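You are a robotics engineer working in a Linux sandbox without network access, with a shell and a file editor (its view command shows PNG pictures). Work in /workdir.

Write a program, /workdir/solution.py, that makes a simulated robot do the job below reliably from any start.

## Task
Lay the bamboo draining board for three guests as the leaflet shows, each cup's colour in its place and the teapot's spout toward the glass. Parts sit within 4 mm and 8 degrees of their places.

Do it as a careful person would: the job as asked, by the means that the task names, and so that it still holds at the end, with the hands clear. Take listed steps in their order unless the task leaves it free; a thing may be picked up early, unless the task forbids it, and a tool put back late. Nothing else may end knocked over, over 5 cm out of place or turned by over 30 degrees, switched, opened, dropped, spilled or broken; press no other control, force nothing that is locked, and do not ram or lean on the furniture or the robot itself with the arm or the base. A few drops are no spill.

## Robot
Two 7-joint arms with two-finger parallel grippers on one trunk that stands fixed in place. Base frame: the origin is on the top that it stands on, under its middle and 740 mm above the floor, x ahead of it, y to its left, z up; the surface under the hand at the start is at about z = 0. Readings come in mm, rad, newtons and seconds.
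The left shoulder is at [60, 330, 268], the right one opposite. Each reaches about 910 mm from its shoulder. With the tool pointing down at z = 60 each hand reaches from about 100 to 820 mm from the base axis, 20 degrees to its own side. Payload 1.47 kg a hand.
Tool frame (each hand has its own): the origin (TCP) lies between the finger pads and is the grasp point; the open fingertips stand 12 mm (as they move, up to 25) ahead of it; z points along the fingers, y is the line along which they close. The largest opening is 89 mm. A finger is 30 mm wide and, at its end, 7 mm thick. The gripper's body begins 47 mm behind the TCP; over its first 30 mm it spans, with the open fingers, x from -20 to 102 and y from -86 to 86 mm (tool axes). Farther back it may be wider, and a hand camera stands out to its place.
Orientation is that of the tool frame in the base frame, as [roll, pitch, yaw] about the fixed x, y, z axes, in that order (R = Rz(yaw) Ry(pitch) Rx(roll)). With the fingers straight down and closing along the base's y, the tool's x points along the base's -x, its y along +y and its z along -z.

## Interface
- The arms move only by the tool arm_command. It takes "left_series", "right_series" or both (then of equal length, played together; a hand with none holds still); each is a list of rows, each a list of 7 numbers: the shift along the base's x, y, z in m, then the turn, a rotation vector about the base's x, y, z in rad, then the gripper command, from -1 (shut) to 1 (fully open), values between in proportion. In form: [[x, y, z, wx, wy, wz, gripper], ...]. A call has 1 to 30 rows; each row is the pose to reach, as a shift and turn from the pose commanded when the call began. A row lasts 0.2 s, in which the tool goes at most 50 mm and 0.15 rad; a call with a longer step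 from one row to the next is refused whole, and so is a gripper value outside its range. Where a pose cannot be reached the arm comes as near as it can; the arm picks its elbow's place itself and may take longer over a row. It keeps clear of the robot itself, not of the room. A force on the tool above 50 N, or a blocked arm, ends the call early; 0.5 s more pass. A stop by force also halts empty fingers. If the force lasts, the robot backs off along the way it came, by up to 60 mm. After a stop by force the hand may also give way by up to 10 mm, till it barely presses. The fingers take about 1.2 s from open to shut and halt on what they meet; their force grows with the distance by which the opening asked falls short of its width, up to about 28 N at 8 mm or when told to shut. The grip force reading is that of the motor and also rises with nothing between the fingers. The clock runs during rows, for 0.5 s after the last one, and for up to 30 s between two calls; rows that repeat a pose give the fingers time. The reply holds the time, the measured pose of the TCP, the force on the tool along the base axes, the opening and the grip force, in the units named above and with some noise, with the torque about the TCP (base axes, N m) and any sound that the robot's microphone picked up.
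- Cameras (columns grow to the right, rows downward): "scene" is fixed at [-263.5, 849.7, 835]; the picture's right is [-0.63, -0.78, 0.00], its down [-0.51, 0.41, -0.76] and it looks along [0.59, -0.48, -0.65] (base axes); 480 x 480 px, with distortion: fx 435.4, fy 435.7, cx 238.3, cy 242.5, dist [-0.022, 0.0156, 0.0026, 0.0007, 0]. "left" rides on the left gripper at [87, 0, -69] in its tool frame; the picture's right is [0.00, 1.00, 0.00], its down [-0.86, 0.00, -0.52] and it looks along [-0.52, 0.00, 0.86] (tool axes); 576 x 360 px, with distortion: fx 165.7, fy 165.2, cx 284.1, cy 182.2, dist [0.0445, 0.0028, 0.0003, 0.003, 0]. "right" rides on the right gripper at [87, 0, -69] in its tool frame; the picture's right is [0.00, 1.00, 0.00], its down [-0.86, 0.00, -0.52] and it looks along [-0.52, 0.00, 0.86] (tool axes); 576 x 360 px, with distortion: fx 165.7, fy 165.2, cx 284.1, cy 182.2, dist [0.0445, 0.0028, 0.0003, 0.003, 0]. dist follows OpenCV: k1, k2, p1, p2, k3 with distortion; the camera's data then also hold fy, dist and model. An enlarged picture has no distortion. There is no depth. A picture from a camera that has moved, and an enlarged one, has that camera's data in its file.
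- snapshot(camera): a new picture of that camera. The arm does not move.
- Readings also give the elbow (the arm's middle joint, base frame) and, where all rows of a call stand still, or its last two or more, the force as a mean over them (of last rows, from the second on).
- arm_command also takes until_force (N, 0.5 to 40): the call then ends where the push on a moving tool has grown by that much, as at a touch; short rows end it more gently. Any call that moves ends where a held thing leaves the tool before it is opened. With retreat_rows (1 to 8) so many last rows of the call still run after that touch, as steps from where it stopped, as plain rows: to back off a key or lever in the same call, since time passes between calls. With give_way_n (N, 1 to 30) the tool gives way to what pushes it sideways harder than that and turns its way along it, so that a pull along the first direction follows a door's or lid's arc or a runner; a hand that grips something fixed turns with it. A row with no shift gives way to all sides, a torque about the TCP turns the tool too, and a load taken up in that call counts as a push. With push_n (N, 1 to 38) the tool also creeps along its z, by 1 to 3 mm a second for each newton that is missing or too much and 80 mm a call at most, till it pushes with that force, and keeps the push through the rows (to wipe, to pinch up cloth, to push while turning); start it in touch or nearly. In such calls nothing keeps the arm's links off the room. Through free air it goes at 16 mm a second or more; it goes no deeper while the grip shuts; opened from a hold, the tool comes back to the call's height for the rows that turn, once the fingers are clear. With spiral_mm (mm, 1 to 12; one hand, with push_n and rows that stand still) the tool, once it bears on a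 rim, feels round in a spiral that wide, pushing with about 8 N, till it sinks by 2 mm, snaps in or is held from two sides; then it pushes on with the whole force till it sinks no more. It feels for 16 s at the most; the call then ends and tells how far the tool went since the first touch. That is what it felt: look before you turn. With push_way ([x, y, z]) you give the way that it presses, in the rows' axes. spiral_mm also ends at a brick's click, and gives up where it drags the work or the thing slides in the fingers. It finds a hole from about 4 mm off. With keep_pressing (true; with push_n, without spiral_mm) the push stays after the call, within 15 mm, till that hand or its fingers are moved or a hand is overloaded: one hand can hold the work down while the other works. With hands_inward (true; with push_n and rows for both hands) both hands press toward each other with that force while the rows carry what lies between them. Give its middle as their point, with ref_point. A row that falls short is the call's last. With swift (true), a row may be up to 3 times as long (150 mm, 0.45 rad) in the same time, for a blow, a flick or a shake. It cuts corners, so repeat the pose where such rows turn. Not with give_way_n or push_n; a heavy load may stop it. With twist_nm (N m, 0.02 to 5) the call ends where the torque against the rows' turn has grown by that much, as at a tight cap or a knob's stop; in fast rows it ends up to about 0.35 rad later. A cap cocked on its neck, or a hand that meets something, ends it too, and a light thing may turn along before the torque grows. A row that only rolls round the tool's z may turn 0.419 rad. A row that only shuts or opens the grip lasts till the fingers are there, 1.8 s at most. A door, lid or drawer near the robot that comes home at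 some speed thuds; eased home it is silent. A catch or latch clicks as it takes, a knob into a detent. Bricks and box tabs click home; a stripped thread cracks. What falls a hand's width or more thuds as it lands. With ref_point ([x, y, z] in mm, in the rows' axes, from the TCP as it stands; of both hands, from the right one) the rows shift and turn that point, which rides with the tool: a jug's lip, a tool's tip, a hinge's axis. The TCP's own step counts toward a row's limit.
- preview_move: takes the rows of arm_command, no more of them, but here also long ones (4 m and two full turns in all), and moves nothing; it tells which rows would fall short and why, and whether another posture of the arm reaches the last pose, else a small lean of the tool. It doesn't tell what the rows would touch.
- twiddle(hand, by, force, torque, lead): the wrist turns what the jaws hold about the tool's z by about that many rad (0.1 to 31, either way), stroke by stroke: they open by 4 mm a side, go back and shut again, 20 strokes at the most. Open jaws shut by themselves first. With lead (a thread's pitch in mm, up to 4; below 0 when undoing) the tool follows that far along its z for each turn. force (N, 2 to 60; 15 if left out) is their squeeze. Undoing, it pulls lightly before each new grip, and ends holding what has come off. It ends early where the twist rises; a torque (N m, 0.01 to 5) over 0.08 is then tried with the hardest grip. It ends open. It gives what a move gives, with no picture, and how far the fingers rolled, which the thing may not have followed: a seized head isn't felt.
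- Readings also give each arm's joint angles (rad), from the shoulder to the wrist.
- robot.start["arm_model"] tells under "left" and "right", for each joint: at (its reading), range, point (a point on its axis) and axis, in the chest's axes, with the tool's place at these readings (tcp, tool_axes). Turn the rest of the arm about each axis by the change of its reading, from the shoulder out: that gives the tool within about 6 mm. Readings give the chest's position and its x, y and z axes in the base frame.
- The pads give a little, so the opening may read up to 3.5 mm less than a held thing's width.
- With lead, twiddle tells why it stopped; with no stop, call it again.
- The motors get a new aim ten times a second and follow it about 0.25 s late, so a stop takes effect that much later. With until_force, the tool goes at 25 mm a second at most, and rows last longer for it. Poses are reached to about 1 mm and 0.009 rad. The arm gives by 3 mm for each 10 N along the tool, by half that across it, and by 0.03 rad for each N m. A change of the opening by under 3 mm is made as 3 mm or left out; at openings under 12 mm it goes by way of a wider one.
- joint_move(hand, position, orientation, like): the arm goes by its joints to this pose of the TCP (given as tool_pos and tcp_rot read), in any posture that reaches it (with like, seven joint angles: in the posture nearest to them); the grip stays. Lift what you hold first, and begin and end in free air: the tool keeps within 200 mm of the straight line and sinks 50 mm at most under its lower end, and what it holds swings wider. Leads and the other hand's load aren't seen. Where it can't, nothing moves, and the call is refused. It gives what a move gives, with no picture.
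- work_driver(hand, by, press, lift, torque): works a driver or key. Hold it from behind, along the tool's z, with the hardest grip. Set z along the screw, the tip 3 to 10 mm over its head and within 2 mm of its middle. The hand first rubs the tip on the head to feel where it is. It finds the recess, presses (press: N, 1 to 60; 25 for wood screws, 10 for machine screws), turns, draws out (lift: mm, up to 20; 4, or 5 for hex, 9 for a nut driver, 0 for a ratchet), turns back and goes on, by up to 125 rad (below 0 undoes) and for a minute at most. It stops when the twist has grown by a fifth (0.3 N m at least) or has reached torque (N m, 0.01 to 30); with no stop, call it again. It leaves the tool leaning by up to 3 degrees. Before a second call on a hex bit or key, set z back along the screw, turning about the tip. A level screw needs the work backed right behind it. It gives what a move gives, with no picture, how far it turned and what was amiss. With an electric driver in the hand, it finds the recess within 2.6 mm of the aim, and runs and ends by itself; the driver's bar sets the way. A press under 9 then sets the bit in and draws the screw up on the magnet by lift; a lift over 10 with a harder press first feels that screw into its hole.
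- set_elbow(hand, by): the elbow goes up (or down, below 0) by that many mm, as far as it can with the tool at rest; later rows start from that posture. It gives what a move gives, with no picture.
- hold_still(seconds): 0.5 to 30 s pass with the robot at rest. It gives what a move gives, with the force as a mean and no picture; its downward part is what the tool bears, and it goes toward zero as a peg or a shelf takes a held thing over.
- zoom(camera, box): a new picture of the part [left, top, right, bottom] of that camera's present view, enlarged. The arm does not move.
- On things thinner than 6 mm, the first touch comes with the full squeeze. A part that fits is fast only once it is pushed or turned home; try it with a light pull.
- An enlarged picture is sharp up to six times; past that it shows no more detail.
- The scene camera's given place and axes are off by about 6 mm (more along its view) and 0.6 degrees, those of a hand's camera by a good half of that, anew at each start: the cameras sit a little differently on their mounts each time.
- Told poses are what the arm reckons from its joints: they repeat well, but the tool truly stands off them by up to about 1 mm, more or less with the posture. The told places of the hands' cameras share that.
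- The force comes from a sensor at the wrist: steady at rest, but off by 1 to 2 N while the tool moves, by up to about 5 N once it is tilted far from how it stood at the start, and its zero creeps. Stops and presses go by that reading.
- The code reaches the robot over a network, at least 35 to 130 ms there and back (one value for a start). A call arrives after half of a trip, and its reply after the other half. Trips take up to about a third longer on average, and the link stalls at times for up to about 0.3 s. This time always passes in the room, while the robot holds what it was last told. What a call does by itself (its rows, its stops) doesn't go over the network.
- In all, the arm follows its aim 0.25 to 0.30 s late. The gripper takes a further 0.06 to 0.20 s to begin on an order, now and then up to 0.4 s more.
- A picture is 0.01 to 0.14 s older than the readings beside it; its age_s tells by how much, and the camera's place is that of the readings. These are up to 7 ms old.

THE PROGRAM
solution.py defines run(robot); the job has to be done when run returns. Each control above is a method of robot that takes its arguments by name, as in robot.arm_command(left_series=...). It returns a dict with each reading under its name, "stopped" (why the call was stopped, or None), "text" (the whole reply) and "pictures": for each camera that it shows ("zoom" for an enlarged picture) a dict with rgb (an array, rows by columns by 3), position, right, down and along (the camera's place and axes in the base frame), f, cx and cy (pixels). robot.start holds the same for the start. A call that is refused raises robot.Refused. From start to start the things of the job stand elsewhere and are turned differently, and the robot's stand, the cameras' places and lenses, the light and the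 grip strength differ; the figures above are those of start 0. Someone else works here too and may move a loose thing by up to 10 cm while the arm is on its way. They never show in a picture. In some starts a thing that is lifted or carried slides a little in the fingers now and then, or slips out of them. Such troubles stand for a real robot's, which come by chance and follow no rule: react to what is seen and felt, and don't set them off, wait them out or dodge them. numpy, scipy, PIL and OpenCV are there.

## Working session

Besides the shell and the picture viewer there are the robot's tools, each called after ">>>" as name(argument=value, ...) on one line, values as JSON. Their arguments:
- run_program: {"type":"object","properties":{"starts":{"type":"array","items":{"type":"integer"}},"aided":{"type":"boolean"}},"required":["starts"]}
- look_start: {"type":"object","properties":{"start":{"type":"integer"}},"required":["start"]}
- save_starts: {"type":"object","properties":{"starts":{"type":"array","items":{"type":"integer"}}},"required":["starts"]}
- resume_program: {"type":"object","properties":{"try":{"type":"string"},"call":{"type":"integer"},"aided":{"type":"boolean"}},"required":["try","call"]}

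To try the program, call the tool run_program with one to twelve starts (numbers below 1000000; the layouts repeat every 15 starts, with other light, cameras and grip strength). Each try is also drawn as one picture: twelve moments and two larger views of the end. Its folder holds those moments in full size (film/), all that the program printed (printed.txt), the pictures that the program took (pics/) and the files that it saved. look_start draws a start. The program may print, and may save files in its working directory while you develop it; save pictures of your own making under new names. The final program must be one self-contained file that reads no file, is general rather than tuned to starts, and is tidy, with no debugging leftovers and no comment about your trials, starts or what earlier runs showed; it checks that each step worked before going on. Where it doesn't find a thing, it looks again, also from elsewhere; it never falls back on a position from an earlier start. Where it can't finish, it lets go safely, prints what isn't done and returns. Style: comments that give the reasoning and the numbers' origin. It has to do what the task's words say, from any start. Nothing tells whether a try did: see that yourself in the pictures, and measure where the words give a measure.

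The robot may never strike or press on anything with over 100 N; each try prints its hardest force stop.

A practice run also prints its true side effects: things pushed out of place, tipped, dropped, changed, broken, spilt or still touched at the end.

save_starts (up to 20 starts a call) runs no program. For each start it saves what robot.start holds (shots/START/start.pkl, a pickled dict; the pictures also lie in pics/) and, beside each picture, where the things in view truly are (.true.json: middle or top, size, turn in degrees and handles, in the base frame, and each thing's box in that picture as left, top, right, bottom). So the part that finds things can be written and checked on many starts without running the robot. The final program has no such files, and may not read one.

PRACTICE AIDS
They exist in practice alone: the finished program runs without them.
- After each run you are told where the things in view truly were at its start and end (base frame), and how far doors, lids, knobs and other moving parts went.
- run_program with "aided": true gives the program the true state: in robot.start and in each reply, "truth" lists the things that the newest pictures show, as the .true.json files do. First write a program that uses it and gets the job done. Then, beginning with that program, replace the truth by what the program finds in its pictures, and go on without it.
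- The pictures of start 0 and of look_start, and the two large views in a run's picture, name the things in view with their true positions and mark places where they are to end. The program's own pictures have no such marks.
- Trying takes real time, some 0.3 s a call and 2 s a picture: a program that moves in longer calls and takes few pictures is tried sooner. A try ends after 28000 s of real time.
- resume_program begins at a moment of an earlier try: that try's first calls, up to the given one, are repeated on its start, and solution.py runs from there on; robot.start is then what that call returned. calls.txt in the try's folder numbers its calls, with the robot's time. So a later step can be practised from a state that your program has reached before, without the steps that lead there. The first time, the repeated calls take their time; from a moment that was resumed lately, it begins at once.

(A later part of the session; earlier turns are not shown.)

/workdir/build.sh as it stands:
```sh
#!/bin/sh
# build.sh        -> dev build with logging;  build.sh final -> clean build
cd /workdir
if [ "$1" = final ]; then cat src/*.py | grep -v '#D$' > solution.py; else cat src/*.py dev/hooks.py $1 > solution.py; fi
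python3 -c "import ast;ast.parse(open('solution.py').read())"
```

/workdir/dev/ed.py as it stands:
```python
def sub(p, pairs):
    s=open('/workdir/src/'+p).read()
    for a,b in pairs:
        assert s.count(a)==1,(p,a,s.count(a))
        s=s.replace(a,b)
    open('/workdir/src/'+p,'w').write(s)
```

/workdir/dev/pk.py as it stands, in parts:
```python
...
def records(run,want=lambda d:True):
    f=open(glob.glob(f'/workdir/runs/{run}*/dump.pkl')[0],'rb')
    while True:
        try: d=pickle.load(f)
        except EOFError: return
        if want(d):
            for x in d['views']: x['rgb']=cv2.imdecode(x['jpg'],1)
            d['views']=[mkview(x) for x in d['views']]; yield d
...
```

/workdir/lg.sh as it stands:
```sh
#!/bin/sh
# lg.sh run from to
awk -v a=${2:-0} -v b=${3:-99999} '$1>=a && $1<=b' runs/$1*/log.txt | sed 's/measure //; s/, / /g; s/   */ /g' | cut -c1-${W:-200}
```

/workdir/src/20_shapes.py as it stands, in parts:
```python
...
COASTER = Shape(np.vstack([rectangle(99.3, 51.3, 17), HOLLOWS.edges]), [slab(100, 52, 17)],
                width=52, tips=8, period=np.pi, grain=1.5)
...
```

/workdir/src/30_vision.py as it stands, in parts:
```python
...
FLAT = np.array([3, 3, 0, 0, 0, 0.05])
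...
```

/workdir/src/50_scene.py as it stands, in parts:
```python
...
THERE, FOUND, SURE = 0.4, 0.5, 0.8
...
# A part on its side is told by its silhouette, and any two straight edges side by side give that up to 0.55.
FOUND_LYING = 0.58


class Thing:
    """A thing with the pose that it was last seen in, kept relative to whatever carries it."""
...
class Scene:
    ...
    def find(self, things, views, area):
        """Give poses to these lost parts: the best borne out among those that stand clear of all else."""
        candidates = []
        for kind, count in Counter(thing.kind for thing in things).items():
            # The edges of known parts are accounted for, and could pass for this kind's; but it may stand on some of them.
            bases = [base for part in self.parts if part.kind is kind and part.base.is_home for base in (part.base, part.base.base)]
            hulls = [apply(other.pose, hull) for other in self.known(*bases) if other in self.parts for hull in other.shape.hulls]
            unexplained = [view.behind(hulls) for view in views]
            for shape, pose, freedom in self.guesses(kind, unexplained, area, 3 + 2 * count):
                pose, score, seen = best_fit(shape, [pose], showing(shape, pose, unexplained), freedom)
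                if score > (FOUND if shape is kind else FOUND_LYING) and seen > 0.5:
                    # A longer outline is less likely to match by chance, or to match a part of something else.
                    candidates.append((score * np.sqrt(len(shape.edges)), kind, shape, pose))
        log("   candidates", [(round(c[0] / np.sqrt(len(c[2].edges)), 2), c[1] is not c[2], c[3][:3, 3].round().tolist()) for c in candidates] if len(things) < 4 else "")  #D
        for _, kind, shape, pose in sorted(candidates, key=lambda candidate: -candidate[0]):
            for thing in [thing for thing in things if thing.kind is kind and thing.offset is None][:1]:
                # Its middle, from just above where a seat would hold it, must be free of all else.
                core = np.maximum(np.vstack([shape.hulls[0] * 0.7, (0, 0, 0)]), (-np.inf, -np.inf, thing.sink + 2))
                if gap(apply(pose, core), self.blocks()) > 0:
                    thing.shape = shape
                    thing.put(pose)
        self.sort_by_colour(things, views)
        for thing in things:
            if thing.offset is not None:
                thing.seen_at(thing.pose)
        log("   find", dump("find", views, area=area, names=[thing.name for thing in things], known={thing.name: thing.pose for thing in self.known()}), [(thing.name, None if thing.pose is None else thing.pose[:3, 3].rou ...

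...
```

```bash
cd /workdir; cat dev/f1.py; cat dev/ed.py; cat dev/x11.py; cat dev/x12.py; ls runs | tail -30
```

```text
# replay find dumps: f1.py run n,n
import sys; sys.path.insert(0,'/workdir/dev')
from pk import *
import time
def replay(d,verbose=True):
    sc=Scene(); sc.lay_out(d['known']['board']); sc.begun=True
    if 'leaflet' in d['known']: sc.leaflet.put(d['known']['leaflet'])
    for p in sc.parts:
        if p.name in d['known'] and p.name not in d['names']: p.put(d['known'][p.name]); p.seen_at(p.pose)
    things=[p for p in sc.parts if p.name in d['names']]
    t0=time.time(); VERBOSE[0]=False; sc.find(things,d['views'],d['area']); return things,time.time()-t0
NAME={id(COASTER):'up',id(UPTURNED):'down',id(ON_END):'end'}
if __name__=='__main__':
  for a in sys.argv[1:]:
    run,ns=a.split(':'); ns=[int(n) for n in ns.split(',')]
    for d in records(run,lambda d:d['n'] in ns and d['kind']=='find'):
        things,dt=replay(d)
        for p in things:
            print(run,d['n'],f'{dt:.0f}s',p.name,None if p.pose is None else (NAME.get(id(p.shape)),apply(p.pose,(0,0,8.5)).round(1),'tilt',round(np.degrees(tilt_of(p.pose))),'yaw',round(np.degrees(yaw_of(p.pose))),'sup',np.round(support(p.shape,p.pose,d['views']),2)))
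        print('   truth',[(t['centre'],t.get('tilt'),t['yaw']) for t in d['truth'] if 'coaster' in t['name']])
def sub(p, pairs):
    s=open('/workdir/src/'+p).read()
    for a,b in pairs:
        assert s.count(a)==1,(p,a,s.count(a))
        s=s.replace(a,b)
    open('/workdir/src/'+p,'w').write(s)

# dev only: let parts go over hemmed-in places of the board
_rng = np.random.default_rng(int(_tm.time() * 1000) % 2**31)
_all = {"teapot": (-95, -3), "blue cups' coaster": (60, -10), "white tasting cup": (-62, 12), "green aroma cup": (62, 15)}
_victims = {k: _all[k] for k in _rng.choice(list(_all), 2, replace=False)}
_carry = Job.carry
def _drop_carry(self, thing, spot, sink):
    if thing.name in _victims and spot is None:
        x, y = _victims.pop(thing.name); arm = thing.carrier
        _, tool = self.planner.best_place(arm, thing, thing.goal, inverse(thing.offset))
        where = (self.scene.board.pose @ upright(x, y, 35))[:3, 3]
        tool = upright(*(where - thing.goal[:3, 3])) @ tool
        for up in range(2, 90, 2):
            if gap(apply(raised(tool, up), hand_points(round(thing.shape.width + 12))), self.scene.blocks(thing)) > 2: break
        self.travel(arm, raised(tool, up + 60)); arm.slide(raised(tool, up), 8, until_force=4)
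        asked = arm.asked; log('DROP', thing.name, 'from', (inverse(self.scene.board.pose) @ thing.pose)[:3, 3])
        arm.grip(thing.shape.width + 10); arm.slide(raised(arm.aim, 50)); arm.grip(asked)
        v = arm.look_wide(1); key = thing.name.split()[-1]
        T = [t for t in _S['truth'] if key in t['name']]
        if T:
            t = min(T, key=lambda t: np.hypot(*(np.array(t['centre'][:2]) - thing.pose[:2, 3])))
            log('LANDED', t['name'], apply(inverse(self.scene.board.pose), t['centre']), 'tilt', t.get('tilt')); print('dropped', t['name'], 'tilt', t.get('tilt'), 'z', t['centre'][2])
        raise Trouble(f"the {thing.name} has slipped")
    return _carry(self, thing, spot, sink)
Job.carry = _drop_carry

# dev only: turn one coaster over, drop the others on the board's edge, then lay the coasters only
_rng = np.random.default_rng(int(_tm.time() * 1000) % 2**31)
def _true(thing, pose):
    T = [t for t in _S['truth'] if 'coaster' in t['name']]
    return min(T, key=lambda t: np.hypot(*(np.array(t['centre'][:2]) - pose[:2, 3]))) if T else None
def _flip(job, thing):
    face = Job.check_face; Job.check_face = lambda *a: None
    thing.shape = UPTURNED
    for _ in range(6):
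        if not thing.has_fallen or thing.offset is None: break
        try: job.move(thing, job.planner.plan_upright(thing))
        except Trouble as t: log('TROUBLE flip', t)
    Job.check_face = face
    job.look_again_for(thing)
    log('FLIPPED', thing.has_fallen, None if thing.pose is None else _true(thing, thing.pose))
def _edge(job, thing):
    try:
        plan = job.planner.plan_aside(thing); arm = plan.arm
        job.pick(thing, plan)
        for _ in range(200):
            side = _rng.choice(4, p=[.6, .15, .1, .15]); length, dist = ((180, 110), (110, 180))[side % 2]
            yaw = _rng.normal(0, 0.7)
            goal = job.scene.board.pose @ upright(0, 0, 0, side * np.pi / 2) @ upright(_rng.uniform(-length + 30, length - 30), -dist - _rng.uniform(3, 30), _rng.uniform(60, 110), yaw)
            strain, tool = job.planner.best_turn(arm, thing, goal, inverse(thing.offset), 20, 64)
            if strain < 3: break
        job.travel(arm, tool); log('DROP', thing.name, 'side', side, 'yaw', np.degrees(yaw), (inverse(job.scene.board.pose) @ thing.pose)[:3, 3])
        arm.grip(80); arm.slide(raised(arm.aim, 30)); pose = thing.pose
        job.look_again_for(thing); t = _true(thing, pose)
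        log('LANDED', apply(inverse(job.scene.board.pose), t['centre']), 'tilt', t.get('tilt'), 'found', None if thing.pose is None else (thing.has_fallen, true_error(thing, thing.pose)))
    except Trouble as t:
        log('TROUBLE edge', t)
        if isinstance(thing.carrier, Arm): job.free_hand(thing)
def _lay(job, parts):
    for _ in range(12):
        waiting = [p for p in parts if not p.is_home]
        if not waiting: return
        try: job.advance(waiting[0])
        except Trouble as t: log('TROUBLE', t)
def _work(self):
    self.find_board(); self.survey(); self.look_everywhere()
    C = [p for p in self.scene.parts if p.kind is COASTER]
    _flip(self, C[0]); _edge(self, C[1]); _edge(self, C[2]); _lay(self, C)
    print('coasters', [p.is_home for p in C])
Job.work = _work
022_start150
022_start151
022_start153
022_start154
022_start155
022_start156
022_start161
022_start162
023_start152
023_start157
023_start158
023_start159
023_start160
023_start163
023_start164
023_start176
024_start165
024_start166
024_start168
024_start170
024_start172
024_start173
025_start180
025_start181
025_start184
025_start185
026_start186
026_start188
026_start191
026_start194
```

```bash
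cd /workdir; cp -r src bak/src_026; python3 - <<'E'
import sys; sys.path.insert(0,'dev')
from ed import sub
sub('50_scene.py', [
("""FOUND_LYING = 0.58
""","""FOUND_LYING = 0.58
# A coaster's underside is a plain oblong of nearly a pocket's size, and an empty pocket gives it up to 0.6.
FOUND_UPTURNED = 0.65
"""),
("""                if score > (FOUND if shape is kind else FOUND_LYING) and seen > 0.5:
""","""                needed = FOUND if shape is kind else FOUND_UPTURNED if kind is COASTER else FOUND_LYING
                # A fit that is free to rise and tip finds some match in any one picture, so it needs more than two.
                if score > needed and seen > (0.5 if freedom is FLAT else 2):
"""),
])
E
./build.sh; python3 dev/f1.py 026_start186:24,31 023_start152:143,156 025_start181:121
```

```text
026_start186 24 19s white cups' coaster ('up', array([ 338.9, -172.1,   28.8]), 'tilt', 25, 'yaw', 168, 'sup', array([0.8 , 6.36]))
   truth [([265.0, 322.0, 9.0], 0, 49.0), ([473.0, 221.0, 9.0], 0, 67.0), ([381.0, -485.0, 9.0], 178, 0.0)]
026_start186 31 22s blue cups' coaster ('up', array([ 263.2, -154.4,   30.7]), 'tilt', 40, 'yaw', 12, 'sup', array([0.76, 6.18]))
   truth [([265.0, 322.0, 9.0], 0, 49.0), ([473.0, 221.0, 9.0], 0, 67.0), ([381.0, -485.0, 9.0], 178, 0.0)]
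023_start152 143 22s blue cups' coaster ('down', array([ 446.7, -171.1,   25.7]), 'tilt', 55, 'yaw', -90, 'sup', array([0.78, 6.11]))
   truth [([255.0, -241.0, 38.0], 0, -90.0), ([447.0, -171.0, 26.0], 126, 90.0), ([254.0, -127.0, 38.0], 0, -90.0)]
023_start152 156 15s blue cups' coaster ('down', array([ 446.9, -170.4,   25.3]), 'tilt', 55, 'yaw', -90, 'sup', array([0.75, 3.2 ]))
   truth [([255.0, -241.0, 38.0], 0, -90.0), ([447.0, -171.0, 26.0], 126, 90.0), ([254.0, -127.0, 38.0], 0, -90.0)]
025_start181 121 22s blue cups' coaster ('down', array([ 62.5, 111.4,   8.5]), 'tilt', 0, 'yaw', 154, 'sup', array([0.9 , 6.05]))
   truth [([62.0, 112.0, 9.0], 180, 154.0), ([255.0, 173.0, 38.0], 0, 90.0), ([255.0, 60.0, 38.0], 0, -90.0)]
```

```bash
cd /workdir; ./build.sh dev/x11.py
```

```text
(no output)
```

>>> run_program(starts=[195,199,201,203], aided=true)

```text
start 195: the program ran to its end; ended at 1598 s after 1201 calls; force stops 0; side effects: none; picture: runs/027_start195/film.png
truly, at the start (base frame, mm): bamboo draining board middle [291.0, 266.0, 18.0], turned -81.0 degrees; oblong coaster middle [264.0, 531.0, 9.0], turned 92.0 degrees; green aroma cup middle [479.0, 147.0, 25.0], turned 91.0 degrees; green tasting cup middle [451.0, 22.0, 16.0], turned -96.0 degrees; oblong coaster middle [349.0, 535.0, 9.0], turned -91.0 degrees; white aroma cup middle [308.0, -218.0, 25.0], turned 62.0 degrees; white tasting cup middle [526.0, -182.0, 16.0], turned 118.0 degrees; oblong coaster middle [456.0, 538.0, 9.0], turned -142.0 degrees; blue aroma cup middle [373.0, -5.0, 25.0], turned -133.0 degrees; blue tasting cup middle [554.0, -80.0, 16.0], turned -118.0 degrees; stone pot rest middle [326.0, 665.0, 9.0], turned 91.0 degrees;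 small clay teapot middle [429.0, 771.0, 25.0], turned -140.0 degrees; small clay lid middle [559.0, 573.0, 15.0], turned -71.0 degrees; glass sharing cup middle [398.0, -118.0, 33.0], turned 122.0 degrees; black leaf jar middle [535.0, 39.0, 37.0], turned -3.0 degrees; leaflet middle [639.0, 306.0, 133.0], turned -90.0 degrees
truly, at the end (base frame, mm): bamboo draining board middle [291.0, 266.0, 18.0], turned -81.0 degrees; oblong coaster middle [243.0, 144.0, 38.0], turned 99.0 degrees; green aroma cup middle [204.0, 393.0, 66.0], turned -177.0 degrees; green tasting cup middle [212.0, 341.0, 57.0], turned -97.0 degrees; oblong coaster middle [226.0, 255.0, 38.0], turned 99.0 degrees; white aroma cup middle [222.0, 281.0, 66.0], turned 85.0 degrees; white tasting cup middle [230.0, 229.0, 57.0], turned -54.0 degrees; oblong coaster middle [208.0, 367.0, 38.0], turned -81.0 degrees; blue aroma cup middle [239.0, 169.0, 66.0], turned -106.0 degrees; blue tasting cup middle [248.0, 118.0, 57.0], turned -64.0 degrees; stone pot rest middle [339.0, 273.0, 38.0], turned 40.0 degrees; small clay teapot middle [339.0, 274.0, 67.0], turned -81.0 degrees; small clay lid middle [339.0, 272.0, 100.0], turned -154.0 degrees; glass sharing cup middle [357.0, 157.0, 62.0], turned 150.0 degrees; steel leaf sieve middle [356.0, 156.0, 92.0], turned -22.0 degrees; black leaf jar middle [320.0, 390.0, 66.0], turned 45.0 degrees
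the leaf jar is not where it was
dropped green aroma cup tilt 0 z 60.0
the green aroma cup has slipped
dropped white tasting cup tilt 0 z 51.0
the white tasting cup has slipped
The board is laid.

start 199: the program ran to its end; ended at 2169 s after 1935 calls; force stops 0; side effects: none; picture: runs/027_start199/film.png
truly, at the start (base frame, mm): bamboo draining board middle [320.0, -90.0, 18.0], turned -90.0 degrees; oblong coaster middle [112.0, 142.0, 9.0], turned -130.0 degrees; green aroma cup middle [485.0, -256.0, 25.0], turned -134.0 degrees; green tasting cup middle [238.0, -346.0, 16.0], turned -160.0 degrees; oblong coaster middle [434.0, 194.0, 9.0], turned -114.0 degrees; white aroma cup middle [493.0, -190.0, 25.0], turned -146.0 degrees; white tasting cup middle [251.0, -553.0, 16.0], turned -7.0 degrees; oblong coaster middle [196.0, 287.0, 9.0], turned 96.0 degrees; blue aroma cup middle [493.0, -333.0, 25.0], turned -152.0 degrees; blue tasting cup middle [366.0, -411.0, 16.0], turned -163.0 degrees; stone pot rest middle [113.0, -25.0, 9.0], turned -5.0 degrees; small clay teapot middle [576.0, 241.0, 25.0], turned 68.0 degrees; small clay lid middle [374.0, 334.0, 15.0], turned -125.0 degrees; glass sharing cup middle [156.0, -432.0, 33.0], turned 90.0 degrees; steel leaf sieve middle [384.0, -559.0, 13.0], turned 57.0 degrees; black leaf jar middle [508.0, -479.0, 37.0], turned 14.0 degrees
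truly, at the end (base frame, mm): bamboo draining board middle [320.0, -90.0, 18.0], turned -90.0 degrees; oblong coaster middle [254.0, -89.0, 38.0], turned -90.0 degrees; green aroma cup middle [254.0, 51.0, 66.0], turned -75.0 degrees; green tasting cup middle [254.0, -2.0, 57.0], turned -90.0 degrees; oblong coaster middle [254.0, 24.0, 38.0], turned -90.0 degrees; white aroma cup middle [253.0, -63.0, 66.0], turned -142.0 degrees; white tasting cup middle [340.0, -307.0, 16.0], turned -75.0 degrees; oblong coaster middle [255.0, -203.0, 38.0], turned -90.0 degrees; blue aroma cup middle [255.0, -177.0, 66.0], turned -107.0 degrees; blue tasting cup middle [366.0, -411.0, 16.0], turned -163.0 degrees; stone pot rest middle [368.0, -91.0, 38.0], turned -34.0 degrees; small clay teapot middle [368.0, -92.0, 67.0], turned -90.0 degrees; small clay lid middle [368.0, -92.0, 100.0], turned 175.0 degrees; glass sharing cup middle [368.0, -208.0, 62.0], turned 149.0 degrees; steel leaf sieve middle [370.0, -208.0, 92.0], turned 94.0 degrees; black leaf jar middle [367.0, 28.0, 66.0], turned 65.0 degrees
the leaf jar has slipped
dropped oblong coaster tilt 0 z 44.0
the blue cups' coaster has slipped
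things have moved round the blue cups' coaster
things have moved round the blue cups' coaster
the sieve has slipped
dropped green aroma cup tilt 0 z 60.0
the green aroma cup has slipped
the white tasting cup has slipped
the white tasting cup is not where it was
the fingers did not close on the white tasting cup as they should
things have moved round the white tasting cup
the white tasting cup is not where it was
giving up on the white tasting cup
Not done: white tasting cup, blue tasting cup

start 201: the program ran to its end; ended at 1856 s after 1250 calls; force stops 0; side effects: none; picture: runs/027_start201/film.png
truly, at the start (base frame, mm): bamboo draining board middle [288.0, 43.0, 18.0], turned -90.0 degrees; oblong coaster middle [265.0, 322.0, 9.0], turned 49.0 degrees; green aroma cup middle [493.0, -251.0, 25.0], turned -164.0 degrees; green tasting cup middle [455.0, -128.0, 16.0], turned 113.0 degrees; oblong coaster middle [473.0, 221.0, 9.0], turned 67.0 degrees; white aroma cup middle [682.0, -194.0, 25.0], turned 83.0 degrees; white tasting cup middle [294.0, -195.0, 16.0], turned -144.0 degrees; oblong coaster middle [365.0, 434.0, 9.0], turned -82.0 degrees; blue aroma cup middle [231.0, -319.0, 25.0], turned -164.0 degrees; blue tasting cup middle [465.0, -387.0, 16.0], turned -102.0 degrees; stone pot rest middle [139.0, 475.0, 9.0], turned 28.0 degrees; small clay teapot middle [662.0, 440.0, 25.0], turned -129.0 degrees; small clay lid middle [547.0, 338.0, 15.0], turned 111.0 degrees; glass sharing cup middle [207.0, -434.0, 33.0], turned 1.0 degrees; steel leaf sieve middle [131.0, -200.0, 13.0], turned 62.0 degrees; black leaf jar middle [484.0, 6.0, 37.0], turned 84.0 degrees
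truly, at the end (base frame, mm): bamboo draining board middle [288.0, 43.0, 18.0], turned -90.0 degrees; oblong coaster middle [221.0, -70.0, 38.0], turned 89.0 degrees; green aroma cup middle [222.0, 184.0, 66.0], turned -99.0 degrees; green tasting cup middle [222.0, 131.0, 57.0], turned 158.0 degrees; oblong coaster middle [222.0, 157.0, 38.0], turned 90.0 degrees; white aroma cup middle [223.0, 69.0, 66.0], turned -142.0 degrees; white tasting cup middle [224.0, 16.0, 57.0], turned -160.0 degrees; oblong coaster middle [224.0, 43.0, 38.0], turned 90.0 degrees; blue aroma cup middle [221.0, -44.0, 66.0], turned -105.0 degrees; blue tasting cup middle [221.0, -95.0, 57.0], turned -12.0 degrees; stone pot rest middle [335.0, 44.0, 38.0], turned -77.0 degrees; small clay teapot middle [336.0, 45.0, 67.0], turned -91.0 degrees; small clay lid middle [336.0, 43.0, 100.0], turned 66.0 degrees; glass sharing cup middle [336.0, -75.0, 62.0], turned 109.0 degrees; steel leaf sieve middle [335.0, -76.0, 92.0], turned 47.0 degrees; black leaf jar middle [337.0, 160.0, 66.0], turned 140.0 degrees
the glass is not where it was
dropped small clay teapot tilt 0 z 60.0
the teapot has slipped
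the right hand met something
dropped white tasting cup tilt 0 z 51.0
the white tasting cup has slipped
the teapot has slipped
The board is laid.

start 203: the program ran to its end; ended at 1188 s after 1539 calls; force stops 0; side effects: none; picture: runs/027_start203/film.png
truly, at the start (base frame, mm): bamboo draining board middle [320.0, 60.0, 18.0], turned -90.0 degrees; green aroma cup middle [239.0, -278.0, 25.0], turned 160.0 degrees; green tasting cup middle [489.0, -30.0, 16.0], turned -81.0 degrees; oblong coaster middle [288.0, 331.0, 9.0], turned -73.0 degrees; white aroma cup middle [235.0, -183.0, 25.0], turned -69.0 degrees; white tasting cup middle [226.0, -346.0, 16.0], turned 86.0 degrees; oblong coaster middle [381.0, 324.0, 9.0], turned -97.0 degrees; blue aroma cup middle [90.0, 65.0, 25.0], turned -74.0 degrees; blue tasting cup middle [430.0, -239.0, 16.0], turned -124.0 degrees; stone pot rest middle [116.0, 168.0, 9.0], turned -147.0 degrees; small clay teapot middle [507.0, 514.0, 25.0], turned -119.0 degrees; small clay lid middle [478.0, 331.0, 15.0], turned 121.0 degrees; glass sharing cup middle [529.0, -399.0, 33.0], turned -26.0 degrees; steel leaf sieve middle [371.0, -345.0, 13.0], turned -150.0 degrees; black leaf jar middle [475.0, -121.0, 37.0], turned -102.0 degrees; leaflet middle [644.0, 60.0, 133.0], turned -90.0 degrees
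truly, at the end (base frame, mm): bamboo draining board middle [320.0, 60.0, 18.0], turned -90.0 degrees; green aroma cup middle [239.0, -278.0, 25.0], turned 160.0 degrees; green tasting cup middle [489.0, -30.0, 16.0], turned -81.0 degrees; oblong coaster middle [288.0, 331.0, 9.0], turned -73.0 degrees; white aroma cup middle [235.0, -183.0, 25.0], turned -69.0 degrees; white tasting cup middle [226.0, -346.0, 16.0], turned 86.0 degrees; oblong coaster middle [381.0, 324.0, 9.0], turned -97.0 degrees; blue aroma cup middle [90.0, 65.0, 25.0], turned -74.0 degrees; blue tasting cup middle [430.0, -239.0, 16.0], turned -124.0 degrees; stone pot rest middle [368.0, 60.0, 38.0], turned -132.0 degrees; small clay teapot middle [279.0, 138.0, 64.0], turned -109.0 degrees; small clay lid middle [478.0, 331.0, 15.0], turned 121.0 degrees; glass sharing cup middle [369.0, -58.0, 62.0], turned 36.0 degrees; steel leaf sieve middle [371.0, -345.0, 13.0], turned -150.0 degrees; black leaf jar middle [368.0, 178.0, 66.0], turned -87.0 degrees
the glass is not where it was
dropped small clay teapot tilt 64 z 64.0
the teapot has slipped
giving up on the teapot
Not done: teapot, sieve, lid, green cups' coaster, white cups' coaster, blue cups' coaster, green aroma cup, white aroma cup, blue aroma cup, green tasting cup, white tasting cup, blue tasting cup
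```

```bash
cd /workdir; grep -nE " plan | drag |TROUBLE|STOPPED|DROP|LANDED|FLIPPED" runs/027_start199/log.txt | cut -c1-200 | tail -40
```

```text
342: 766.5 lid plan 0.0 left [522.31, -0.94, 128.19, -0.09, 0.0] [470.0, 139.79]
364: 807.4 teapot plan 0.02 left [521.37, -0.94, 78.64, -0.62, 0.0] [500.0, 259.79]
384: 923.7 blue cups' coaster plan 1.45 left [551.56, -1.1, 65.85, -0.48, -0.0] [380.0, 349.79]
406: 956.6 teapot plan 0.02 left [445.5, -0.16, 36.44, 0.16, 0.0] None
432:1036.0 sieve plan 0.0 left [357.91, -0.47, 39.73, -0.06, 0.0] None
445:1069.8 STOPPED joint_move stopped (left hand): the held thing left the tool; the commanded pose is now the measured one
446:1069.8 TROUBLE (move) the sieve has slipped
474:1116.5 TROUBLE the sieve has slipped
475:1116.5 lid plan 0.0 left [452.64, -0.43, 43.39, -0.09, 0.0] None
502:1183.2 blue cups' coaster plan 0.38 left [321.21, 0.06, 30.54, -0.06, 0.0] None
529:1219.8 green aroma cup plan 0.02 right [430.28, 0.17, 50.82, 0.61, 0.0] None
544:1252.1 DROP green aroma cup from [62.39, 14.73, 68.96]
545:1255.4 LANDED green aroma cup [61.22, 15.99, 59.94] tilt 0
546:1255.4 TROUBLE (move) the green aroma cup has slipped
577:1307.2 TROUBLE the green aroma cup has slipped
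578:1307.2 lid plan 0.0 left [523.69, -0.94, 127.99, -0.11, 0.0] [380.0, 169.79]
600:1368.9 teapot plan 0.02 left [522.15, -0.94, 78.44, -0.63, 0.0] [500.0, 229.79]
620:1485.7 green aroma cup plan 0.0 left [555.1, -1.05, 86.43, 0.0, 0.0] [470.0, 139.79]
642:1512.6 teapot plan 0.02 left [451.65, -0.22, 36.44, 0.23, 0.0] None
668:1587.7 lid plan 0.0 left [358.8, -0.46, 43.39, -0.06, 0.0] None
695:1635.7 green aroma cup plan 0.0 right [624.22, 0.85, 50.82, -0.07, 0.0] None
722:1676.0 white aroma cup plan 0.03 right [453.8, 0.31, 50.82, 0.74, 0.0] None
748:1705.6 blue aroma cup plan 0.0 right [431.83, -0.01, 50.82, 0.01, 0.0] None
774:1735.9 green tasting cup plan 2.1 right [179.12, -0.09, 44.77, 0.09, 0.35] None
800:1762.9 white tasting cup plan 0.01 right [293.35, -0.87, 41.02, 0.08, 0.0] None
811:1781.5 STOPPED joint_move stopped (right hand): the held thing left the tool; the commanded pose is now the measured one
813:1781.5 TROUBLE (move) the white tasting cup has slipped
852:1818.5 TROUBLE the white tasting cup has slipped
877:1908.2 white tasting cup plan 0.1 right [284.21, 0.03, 41.02, -1.34, 0.0] None
894:1945.1 TROUBLE (move) the white tasting cup is not where it was
895:1945.1 TROUBLE the white tasting cup is not where it was
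920:2021.0 white tasting cup plan 0.1 right [284.61, 0.04, 41.02, -1.34, 0.0] None
928:2037.4 TROUBLE (move) the fingers did not close on the white tasting cup as they should
929:2037.4 TROUBLE the fingers did not close on the white tasting cup as they should
930:2037.4 white tasting cup plan 0.04 right [289.92, -0.01, 41.94, -0.78, 0.0] None
935:2041.2 TROUBLE (move) things have moved round the white tasting cup
936:2041.2 TROUBLE things have moved round the white tasting cup
984:2121.7 white tasting cup plan 0.1 right [284.4, 0.04, 41.02, -1.34, 0.0] None
1001:2159.7 TROUBLE (move) the white tasting cup is not where it was
1002:2159.7 TROUBLE the white tasting cup is not where it was
```

View /workdir/runs/027_start199/film.png

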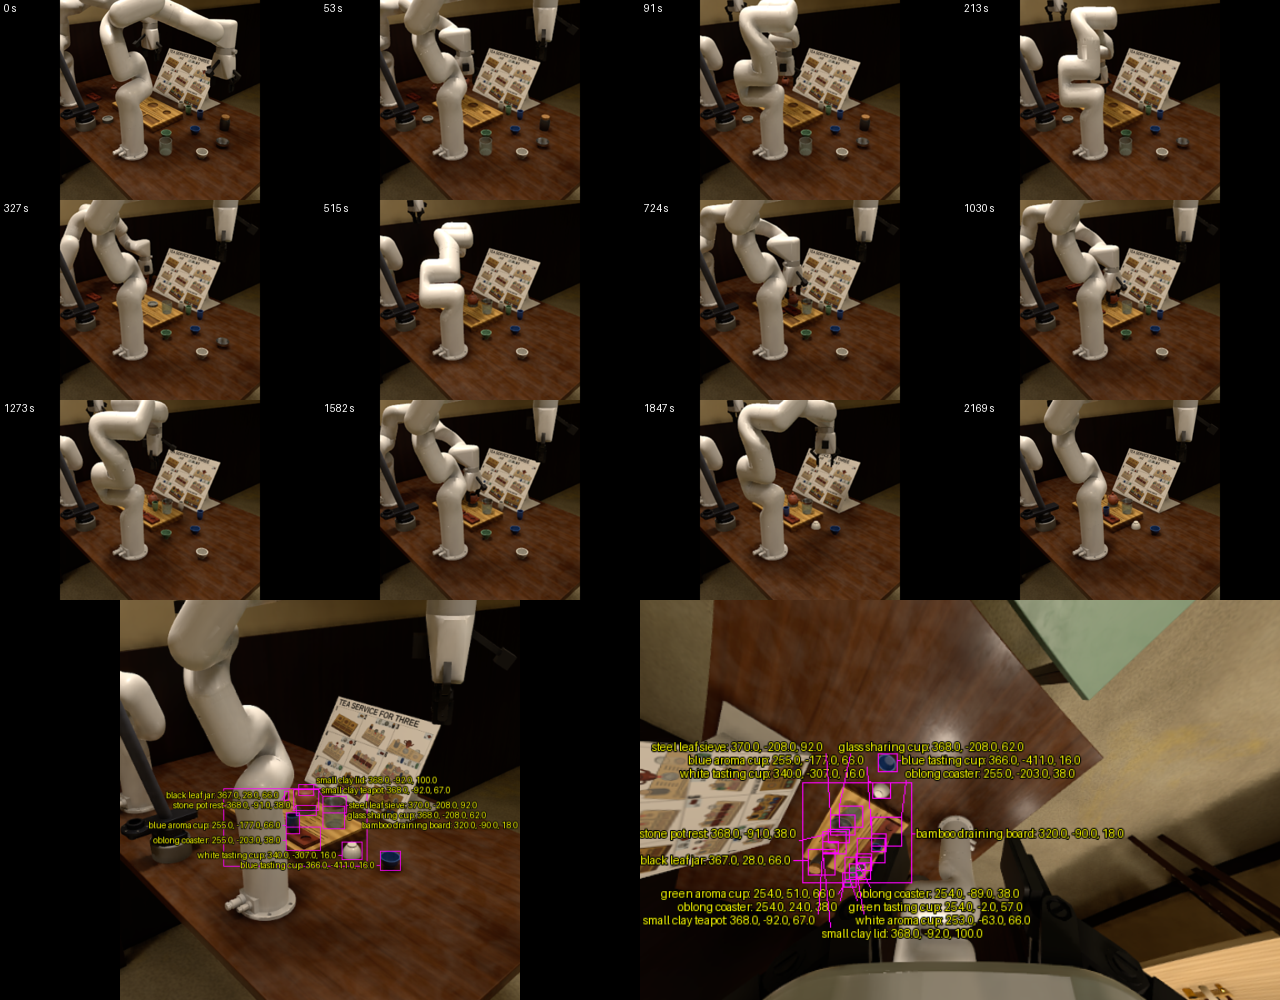

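```bash
cd /workdir; W=260 ./lg.sh 027_start199 1760 1830 | head -60; python3 - <<'E'
import sys; sys.path.insert(0,'dev')
from pk import *
for d in records('027_start199', lambda d: d['t']>1780 and d['t']<1830 and d['kind']=='find'):
    print(d['n'], d['t'], [ (t['name'],t['centre'],t.get('tilt')) for t in d['truth'] if 'white tast' in t['name']])
E
```

```text
1760.6 down [-0.43 0.32 -0.06] True
1762.9 367 board moved [-1.12 -2.28 0.04] tilt 0.0 yaw -0.13 sup 0.9 seen 0.09 err [-0.2 -1.0 -0.5] ttilt 0
1762.9 368 green tasting cup moved [-0.33 -0.24 0.21] tilt 0.1 yaw 0.0 sup 0.97 seen 0.82 err [0.2 -0.6 -0.3] ttilt 0
1762.9 left [-0.19 -0.02 -0.0] home True
1762.9 white tasting cup plan 0.01 right [293.35 -0.87 41.02 0.08 0.0] None
1762.9 travel right [[380.62 1.04 159.02 0.26 0.32] [293.35 -0.87 159.02 0.08 0.0]]
1770.4 369 white tasting cup moved [-0.3 0.42 0.0] tilt 0.0 yaw 0.0 sup 0.96 seen 1.0 err [-1.3 0.0 -0.5] ttilt 0
1773.5 370 white tasting cup moved [-0.11 -0.18 0.15] tilt 0.0 yaw 0.0 sup 0.97 seen 1.0 err [-1.4 -0.2 -0.4] ttilt 0
1775.2 371 white tasting cup moved [0.2 -0.1 -0.23] tilt 0.0 yaw 0.0 sup 0.96 seen 1.0 err [-1.2 -0.3 -0.6] ttilt 0
1776.5 gripped 48.1 offset [-0.45 0.13 41.78]
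1776.5 372 white tasting cup moved [-0.19 -0.51 0.06] tilt 0.38 yaw -0.0 sup 0.94 seen 0.75 err [-1.3 0.3 -0.5] ttilt 0
1776.5 hold 48.1 [-0.23 0.62 41.73]
1777.7 373 white tasting cup moved [-0.39 0.15 -0.03] tilt 0.46 yaw -0.0 sup 0.94 seen 0.74 err [-1.1 0.0 0.5] ttilt 0
1777.7 hold 48.1 [-0.61 0.78 41.76]
1777.7 travel right [[292.91 -0.87 181.17 0.08 0.0] [288.12 0.84 181.17 0.47 -0.0]]
1781.5 STOPPED joint_move stopped (right hand): the held thing left the tool; the commanded pose is now the measured one
1781.5 SOUND heard: thud
1781.5 TROUBLE (move) the white tasting cup has slipped
1782.7 travel right [[290.21 -0.05 181.6 0.27 0.0] [330.0 -0.06 300.0 2.6 0.0]]
1787.2 travel right [[330.0 -0.06 300.0 2.6 0.0] [330.0 -0.06 300.0 1.56 0.0]]
1790.3 travel right [[330.0 -0.06 300.0 1.56 0.0] [330.0 -0.06 300.0 0.52 0.0]]
1793.5 travel right [[330.0 -0.06 300.0 0.52 0.0] [330.0 -0.06 300.0 -0.52 0.0]]
1796.7 travel right [[330.0 -0.06 300.0 -0.52 0.0] [330.0 -0.06 300.0 -1.56 0.0]]
1799.9 travel right [[330.0 -0.06 300.0 -1.56 0.0] [330.0 -0.06 300.0 -2.6 0.0]]
1803.1 candidates []
1803.1 find 374 [('white tasting cup' None)]
1803.1 travel right [[330.0 -0.06 300.0 -2.6 0.0] [355.35 0.75 220.0 -2.1 0.0]]
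1810.4 travel right [[355.35 0.75 220.0 -2.1 0.0] [355.35 0.75 220.0 0.0 0.0]]
1814.5 travel right [[355.35 0.75 220.0 0.0 0.0] [355.35 0.75 220.0 2.1 0.0]]
1818.5 375 board moved [-1.16 -2.32 0.02] tilt 0.0 yaw -0.12 sup 0.96 seen 1.54 err [-0.2 -1.0 -0.5] ttilt 0
1818.5 376 leaf jar moved [0.02 -0.1 0.26] tilt 1.56 yaw -0.0 sup 0.72 seen 3.93 err [0.2 -0.3 -0.3] ttilt 0
1818.5 inspect leaf jar [-1.83 -0.89 -0.0] True
1818.5 377 pot rest moved [0.0 0.0 0.0] tilt 0.0 yaw 0.0 sup 0.52 seen 0.01 err [-0.4 -0.5 -0.0] ttilt 0
1818.5 inspect pot rest [0.41 -0.2 -0.0] True
1818.5 378 glass moved [-0.09 0.27 0.0] tilt 0.0 yaw 0.0 sup 0.63 seen 1.64 err [-0.6 -0.9 -0.0] ttilt 0
1818.5 inspect glass [-0.22 -0.18 -0.0] True
1818.5 379 teapot moved [0.88 0.33 0.0] tilt 0.0 yaw 1.97 sup 0.45 seen 3.12 err [0.0 -1.6 -0.0] ttilt 0
1818.5 inspect teapot [2.09 0.43 -0.0] True
1818.5 380 sieve moved [0.08 -0.06 0.07] tilt 0.39 yaw 0.0 sup 0.91 seen 4.0 err [-0.5 -0.6 0.2] ttilt 0
1818.5 inspect sieve [-0.27 2.22 0.0] True
1818.5 381 lid moved [-0.52 -0.79 1.41] tilt 2.06 yaw 0.04 sup 0.47 seen 8.09 err [-0.4 -1.1 0.5] ttilt 0
1818.5 inspect lid [-0.14 -0.83 0.0] True
1818.5 382 green cups' coaster moved [1.16 -0.64 0.0] tilt 0.0 yaw 0.02 sup 0.69 seen 1.94 err [0.4 -3.6 -0.5] ttilt 0
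1818.5 inspect green cups' coaster [1.71 0.41 0.0] True
1818.5 383 white cups' coaster moved [1.83 2.52 0.0] tilt 0.0 yaw 0.01 sup 0.8 seen 5.92 err [0.1 -1.2 -0.5] ttilt 0
1818.5 inspect white cups' coaster [-0.67 0.33 0.0] True
1818.5 384 blue cups' coaster moved [1.73 2.8 0.0] tilt 0.0 yaw -0.11 sup 0.85 seen 3.63 err [-0.2 -0.8 -0.5] ttilt 0
1818.5 inspect blue cups' coaster [-0.1 1.18 0.0] True
1818.5 385 green aroma cup moved [-0.3 2.29 0.48] tilt 0.55 yaw -0.03 sup 0.97 seen 5.0 err [0.5 -1.2 0.5] ttilt 0
1818.5 inspect green aroma cup [-3.22 -0.15 0.0] True
1818.5 386 white aroma cup moved [-0.87 -0.02 0.59] tilt 0.52 yaw 0.0 sup 0.91 seen 9.0 err [0.3 -1.1 0.7] ttilt 0
1818.5 inspect white aroma cup [0.01 -1.1 0.0] True
1818.5 387 blue aroma cup moved [-0.06 0.32 0.49] tilt 0.11 yaw 0.0 sup 0.91 seen 6.06 err [-0.0 0.0 0.6] ttilt 0
1818.5 inspect blue aroma cup [-0.88 0.16 0.0] True
1818.5 388 green tasting cup moved [-0.21 2.81 0.15] tilt 0.37 yaw 0.0 sup 0.95 seen 5.79 err [0.1 -0.5 -0.3] ttilt 0
1818.5 inspect green tasting cup [-3.0 -0.23 0.0] True
1818.5 TROUBLE the white tasting cup has slipped
1818.5 travel right [[355.35 0.75 220.0 2.1 0.0] [409.75 0.22 300.0 2.6 0.0]]
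374 1803.1 [('white tasting cup', [340.0, -307.0, 16.0], 180)]
```

```bash
cd /workdir; W=200 ./lg.sh 027_start203 250 420 | grep -vE "travel" | head -50; cat dev/pk.py; cat dev/v1.py
```

```text
 260.1 47 teapot moved [0.27 -0.11 0.0] tilt 0.0 yaw -0.77 sup 0.87 seen 1.0 err [-1.8 -1.7 0.0] ttilt 0
 263.3 48 teapot moved [0.15 0.06 -0.01] tilt 0.0 yaw -0.06 sup 0.8 seen 1.0 err [-1.6 -1.6 -0.0] ttilt 0
 266.6 49 teapot moved [-0.05 0.08 0.06] tilt 0.0 yaw 0.66 sup 0.79 seen 1.0 err [-1.7 -1.5 0.0] ttilt 0
 269.0 gripped 58.0 offset [0.13 0.05 36.75]
 269.0 50 teapot moved [-0.19 0.53 0.07] tilt 0.23 yaw -0.1 sup 0.8 seen 1.0 err [-0.8 -1.1 0.1] ttilt 0
 269.0 hold 58.0 [0.51 -0.37 36.68]
 270.5 51 teapot moved [0.1 -0.12 0.21] tilt 0.18 yaw -0.65 sup 0.76 seen 1.0 err [-0.6 -1.2 -0.1] ttilt 0
 270.5 hold 58.0 [0.45 -0.22 36.47]
 291.3 DROP teapot from [-95.03 -2.91 87.16]
 294.7 LANDED small clay teapot [-77.36 -41.75 64.13] tilt 64
 294.7 TROUBLE (move) the teapot has slipped
 314.3 candidates []
 314.3 find 52 [('teapot' None)]
 345.8 53 board moved [-1.83 -1.08 0.09] tilt 0.0 yaw -0.12 sup 0.9 seen 4.21 err [-0.9 -0.4 -0.5] ttilt 0
 345.8 54 leaf jar moved [-0.43 1.31 -0.19] tilt 0.62 yaw 0.0 sup 0.69 seen 4.36 err [-0.9 -0.2 -0.7] ttilt 0
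 345.8 inspect leaf jar [-0.52 0.3 -0.0] True
 345.8 55 pot rest moved [0.31 0.15 -0.33] tilt 0.75 yaw 0.0 sup 0.86 seen 7.69 err [-0.5 0.1 -0.4] ttilt 0
 345.8 inspect pot rest [-0.47 0.51 -0.0] True
 345.8 56 glass moved [0.05 1.05 0.46] tilt 1.8 yaw 0.03 sup 0.73 seen 4.45 err [-1.5 0.4 0.4] ttilt 1
 345.8 inspect glass [-1.65 0.99 -0.0] True
 345.8 TROUBLE the teapot has slipped
 374.3 candidates []
 374.3 find 57 [('teapot' None)]
 413.5 candidates []
 413.5 find 58 [('teapot' None)]
import pickle, numpy as np, cv2, sys
sys.path.insert(0,'/workdir')
import glob
_ns={}
exec(''.join(open(f).read() for f in sorted(glob.glob('/workdir/src/*.py'))),globals())
def mkview(d):
    pic=dict(rgb=d['rgb'],position=d['told'][:3,3],right=d['told'][:3,0],down=d['told'][:3,1],along=d['told'][:3,2],f=d['f'],cx=d['centre'][0],cy=d['centre'][1])
    v=View(pic,d['tool'],88.9,inverse(d['told'])@d['camera'])
    v.free=np.unpackbits(d['free'])[:v.free.size].reshape(v.free.shape)
    return v
def loadpk(p):
    d=pickle.load(open(p,'rb')); d['views']=[mkview(x) for x in d['views']]; return d
def draw(v,outs,scale=2,mask=True):
    im=cv2.resize(v.rgb,None,fx=scale,fy=scale,interpolation=cv2.INTER_CUBIC).copy()
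    if mask:
        m=cv2.resize(v.free,None,fx=scale,fy=scale,interpolation=cv2.INTER_NEAREST)
        e=cv2.morphologyEx(m,cv2.MORPH_GRADIENT,np.ones((2,2),np.uint8))>0; im[e]=(255,0,255)
    for o in outs:
        px,d=v.project(o[:,:3])
        for p in px[d>5]:
            cv2.circle(im,tuple(np.round(((p+.5)*scale-.5)*16).astype(int)),16,(0,255,0),-1,cv2.LINE_AA,4)
    return im
def sheet(ims,cols,out):
    h=max(i.shape[0] for i in ims); w=max(i.shape[1] for i in ims)
    rows=(len(ims)+cols-1)//cols; S=np.zeros((rows*h,cols*w,3),np.uint8)
    for k,i in enumerate(ims): S[k//cols*h:k//cols*h+i.shape[0],k%cols*w:k%cols*w+i.shape[1]]=i
    cv2.imwrite(out,S[...,::-1])
def log(*a):
    if VERBOSE[0]: print(*[np.round(x, 2).tolist() if isinstance(x, np.ndarray) else (round(float(x), 2) if isinstance(x, (float, np.floating)) else x) for x in a])
VERBOSE=[True]
def dump(*a,**k): return 0
def true_error(*a): return ''
def records(run,want=lambda d:True):
    f=open(glob.glob(f'/workdir/runs/{run}*/dump.pkl')[0],'rb')
    while True:
        try: d=pickle.load(f)
        except EOFError: return
        if want(d):
            for x in d['views']: x['rgb']=cv2.imdecode(x['jpg'],1)
            d['views']=[mkview(x) for x in d['views']]; yield d
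def shape_of(name):
    return {'board':BOARD,'leaflet':LEAFLET,**{s[0]:s[1] for s in STEPS}}[name]
def gam(im,g=.6): return (255*(im/255)**g).astype(np.uint8)
# v1.py run n,n,.. [cols] : draw dumped measures (red: guess, green: result)
import sys; sys.path.insert(0,'/workdir/dev')
from pk import *
def show(d,v,poses,scale=1):
    im=cv2.resize(gam(v.rgb,.7),None,fx=scale,fy=scale,interpolation=cv2.INTER_CUBIC)
    m=cv2.resize(v.free,None,fx=scale,fy=scale,interpolation=cv2.INTER_NEAREST)
    im[cv2.morphologyEx(m,cv2.MORPH_GRADIENT,np.ones((2,2),np.uint8))>0]=(255,0,255)
    for p,c in poses:
        px,z=v.project(shape_of(d['name']).outline_from(p,v.eye)[::2,:3])
        for q in px[z>5]: cv2.circle(im,tuple(np.round(((q+.5)*scale-.5)*16).astype(int)),14,c,-1,cv2.LINE_AA,4)
    cv2.putText(im,f"{d['n']}",(5,18),0,.6,(255,255,0),1)
    return im
if __name__=='__main__':
    ims=[]
    for a in sys.argv[1:]:
        run,ns=a.split(':'); ns=[int(n) for n in ns.split(',')]
        for d in records(run,lambda d:d['n'] in ns):
            for v in d['views'][:9]:
                if v.shows(shape_of(d['name']).outline_from(d['result'][0],v.eye)[:,:3]).any() or len(d['views'])==1:
                    ims.append(show(d,v,[(d['guess'],(255,0,0)),(d['result'][0],(0,255,0))]))
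    sheet(ims[:9],3,'/tmp/m.png')
```

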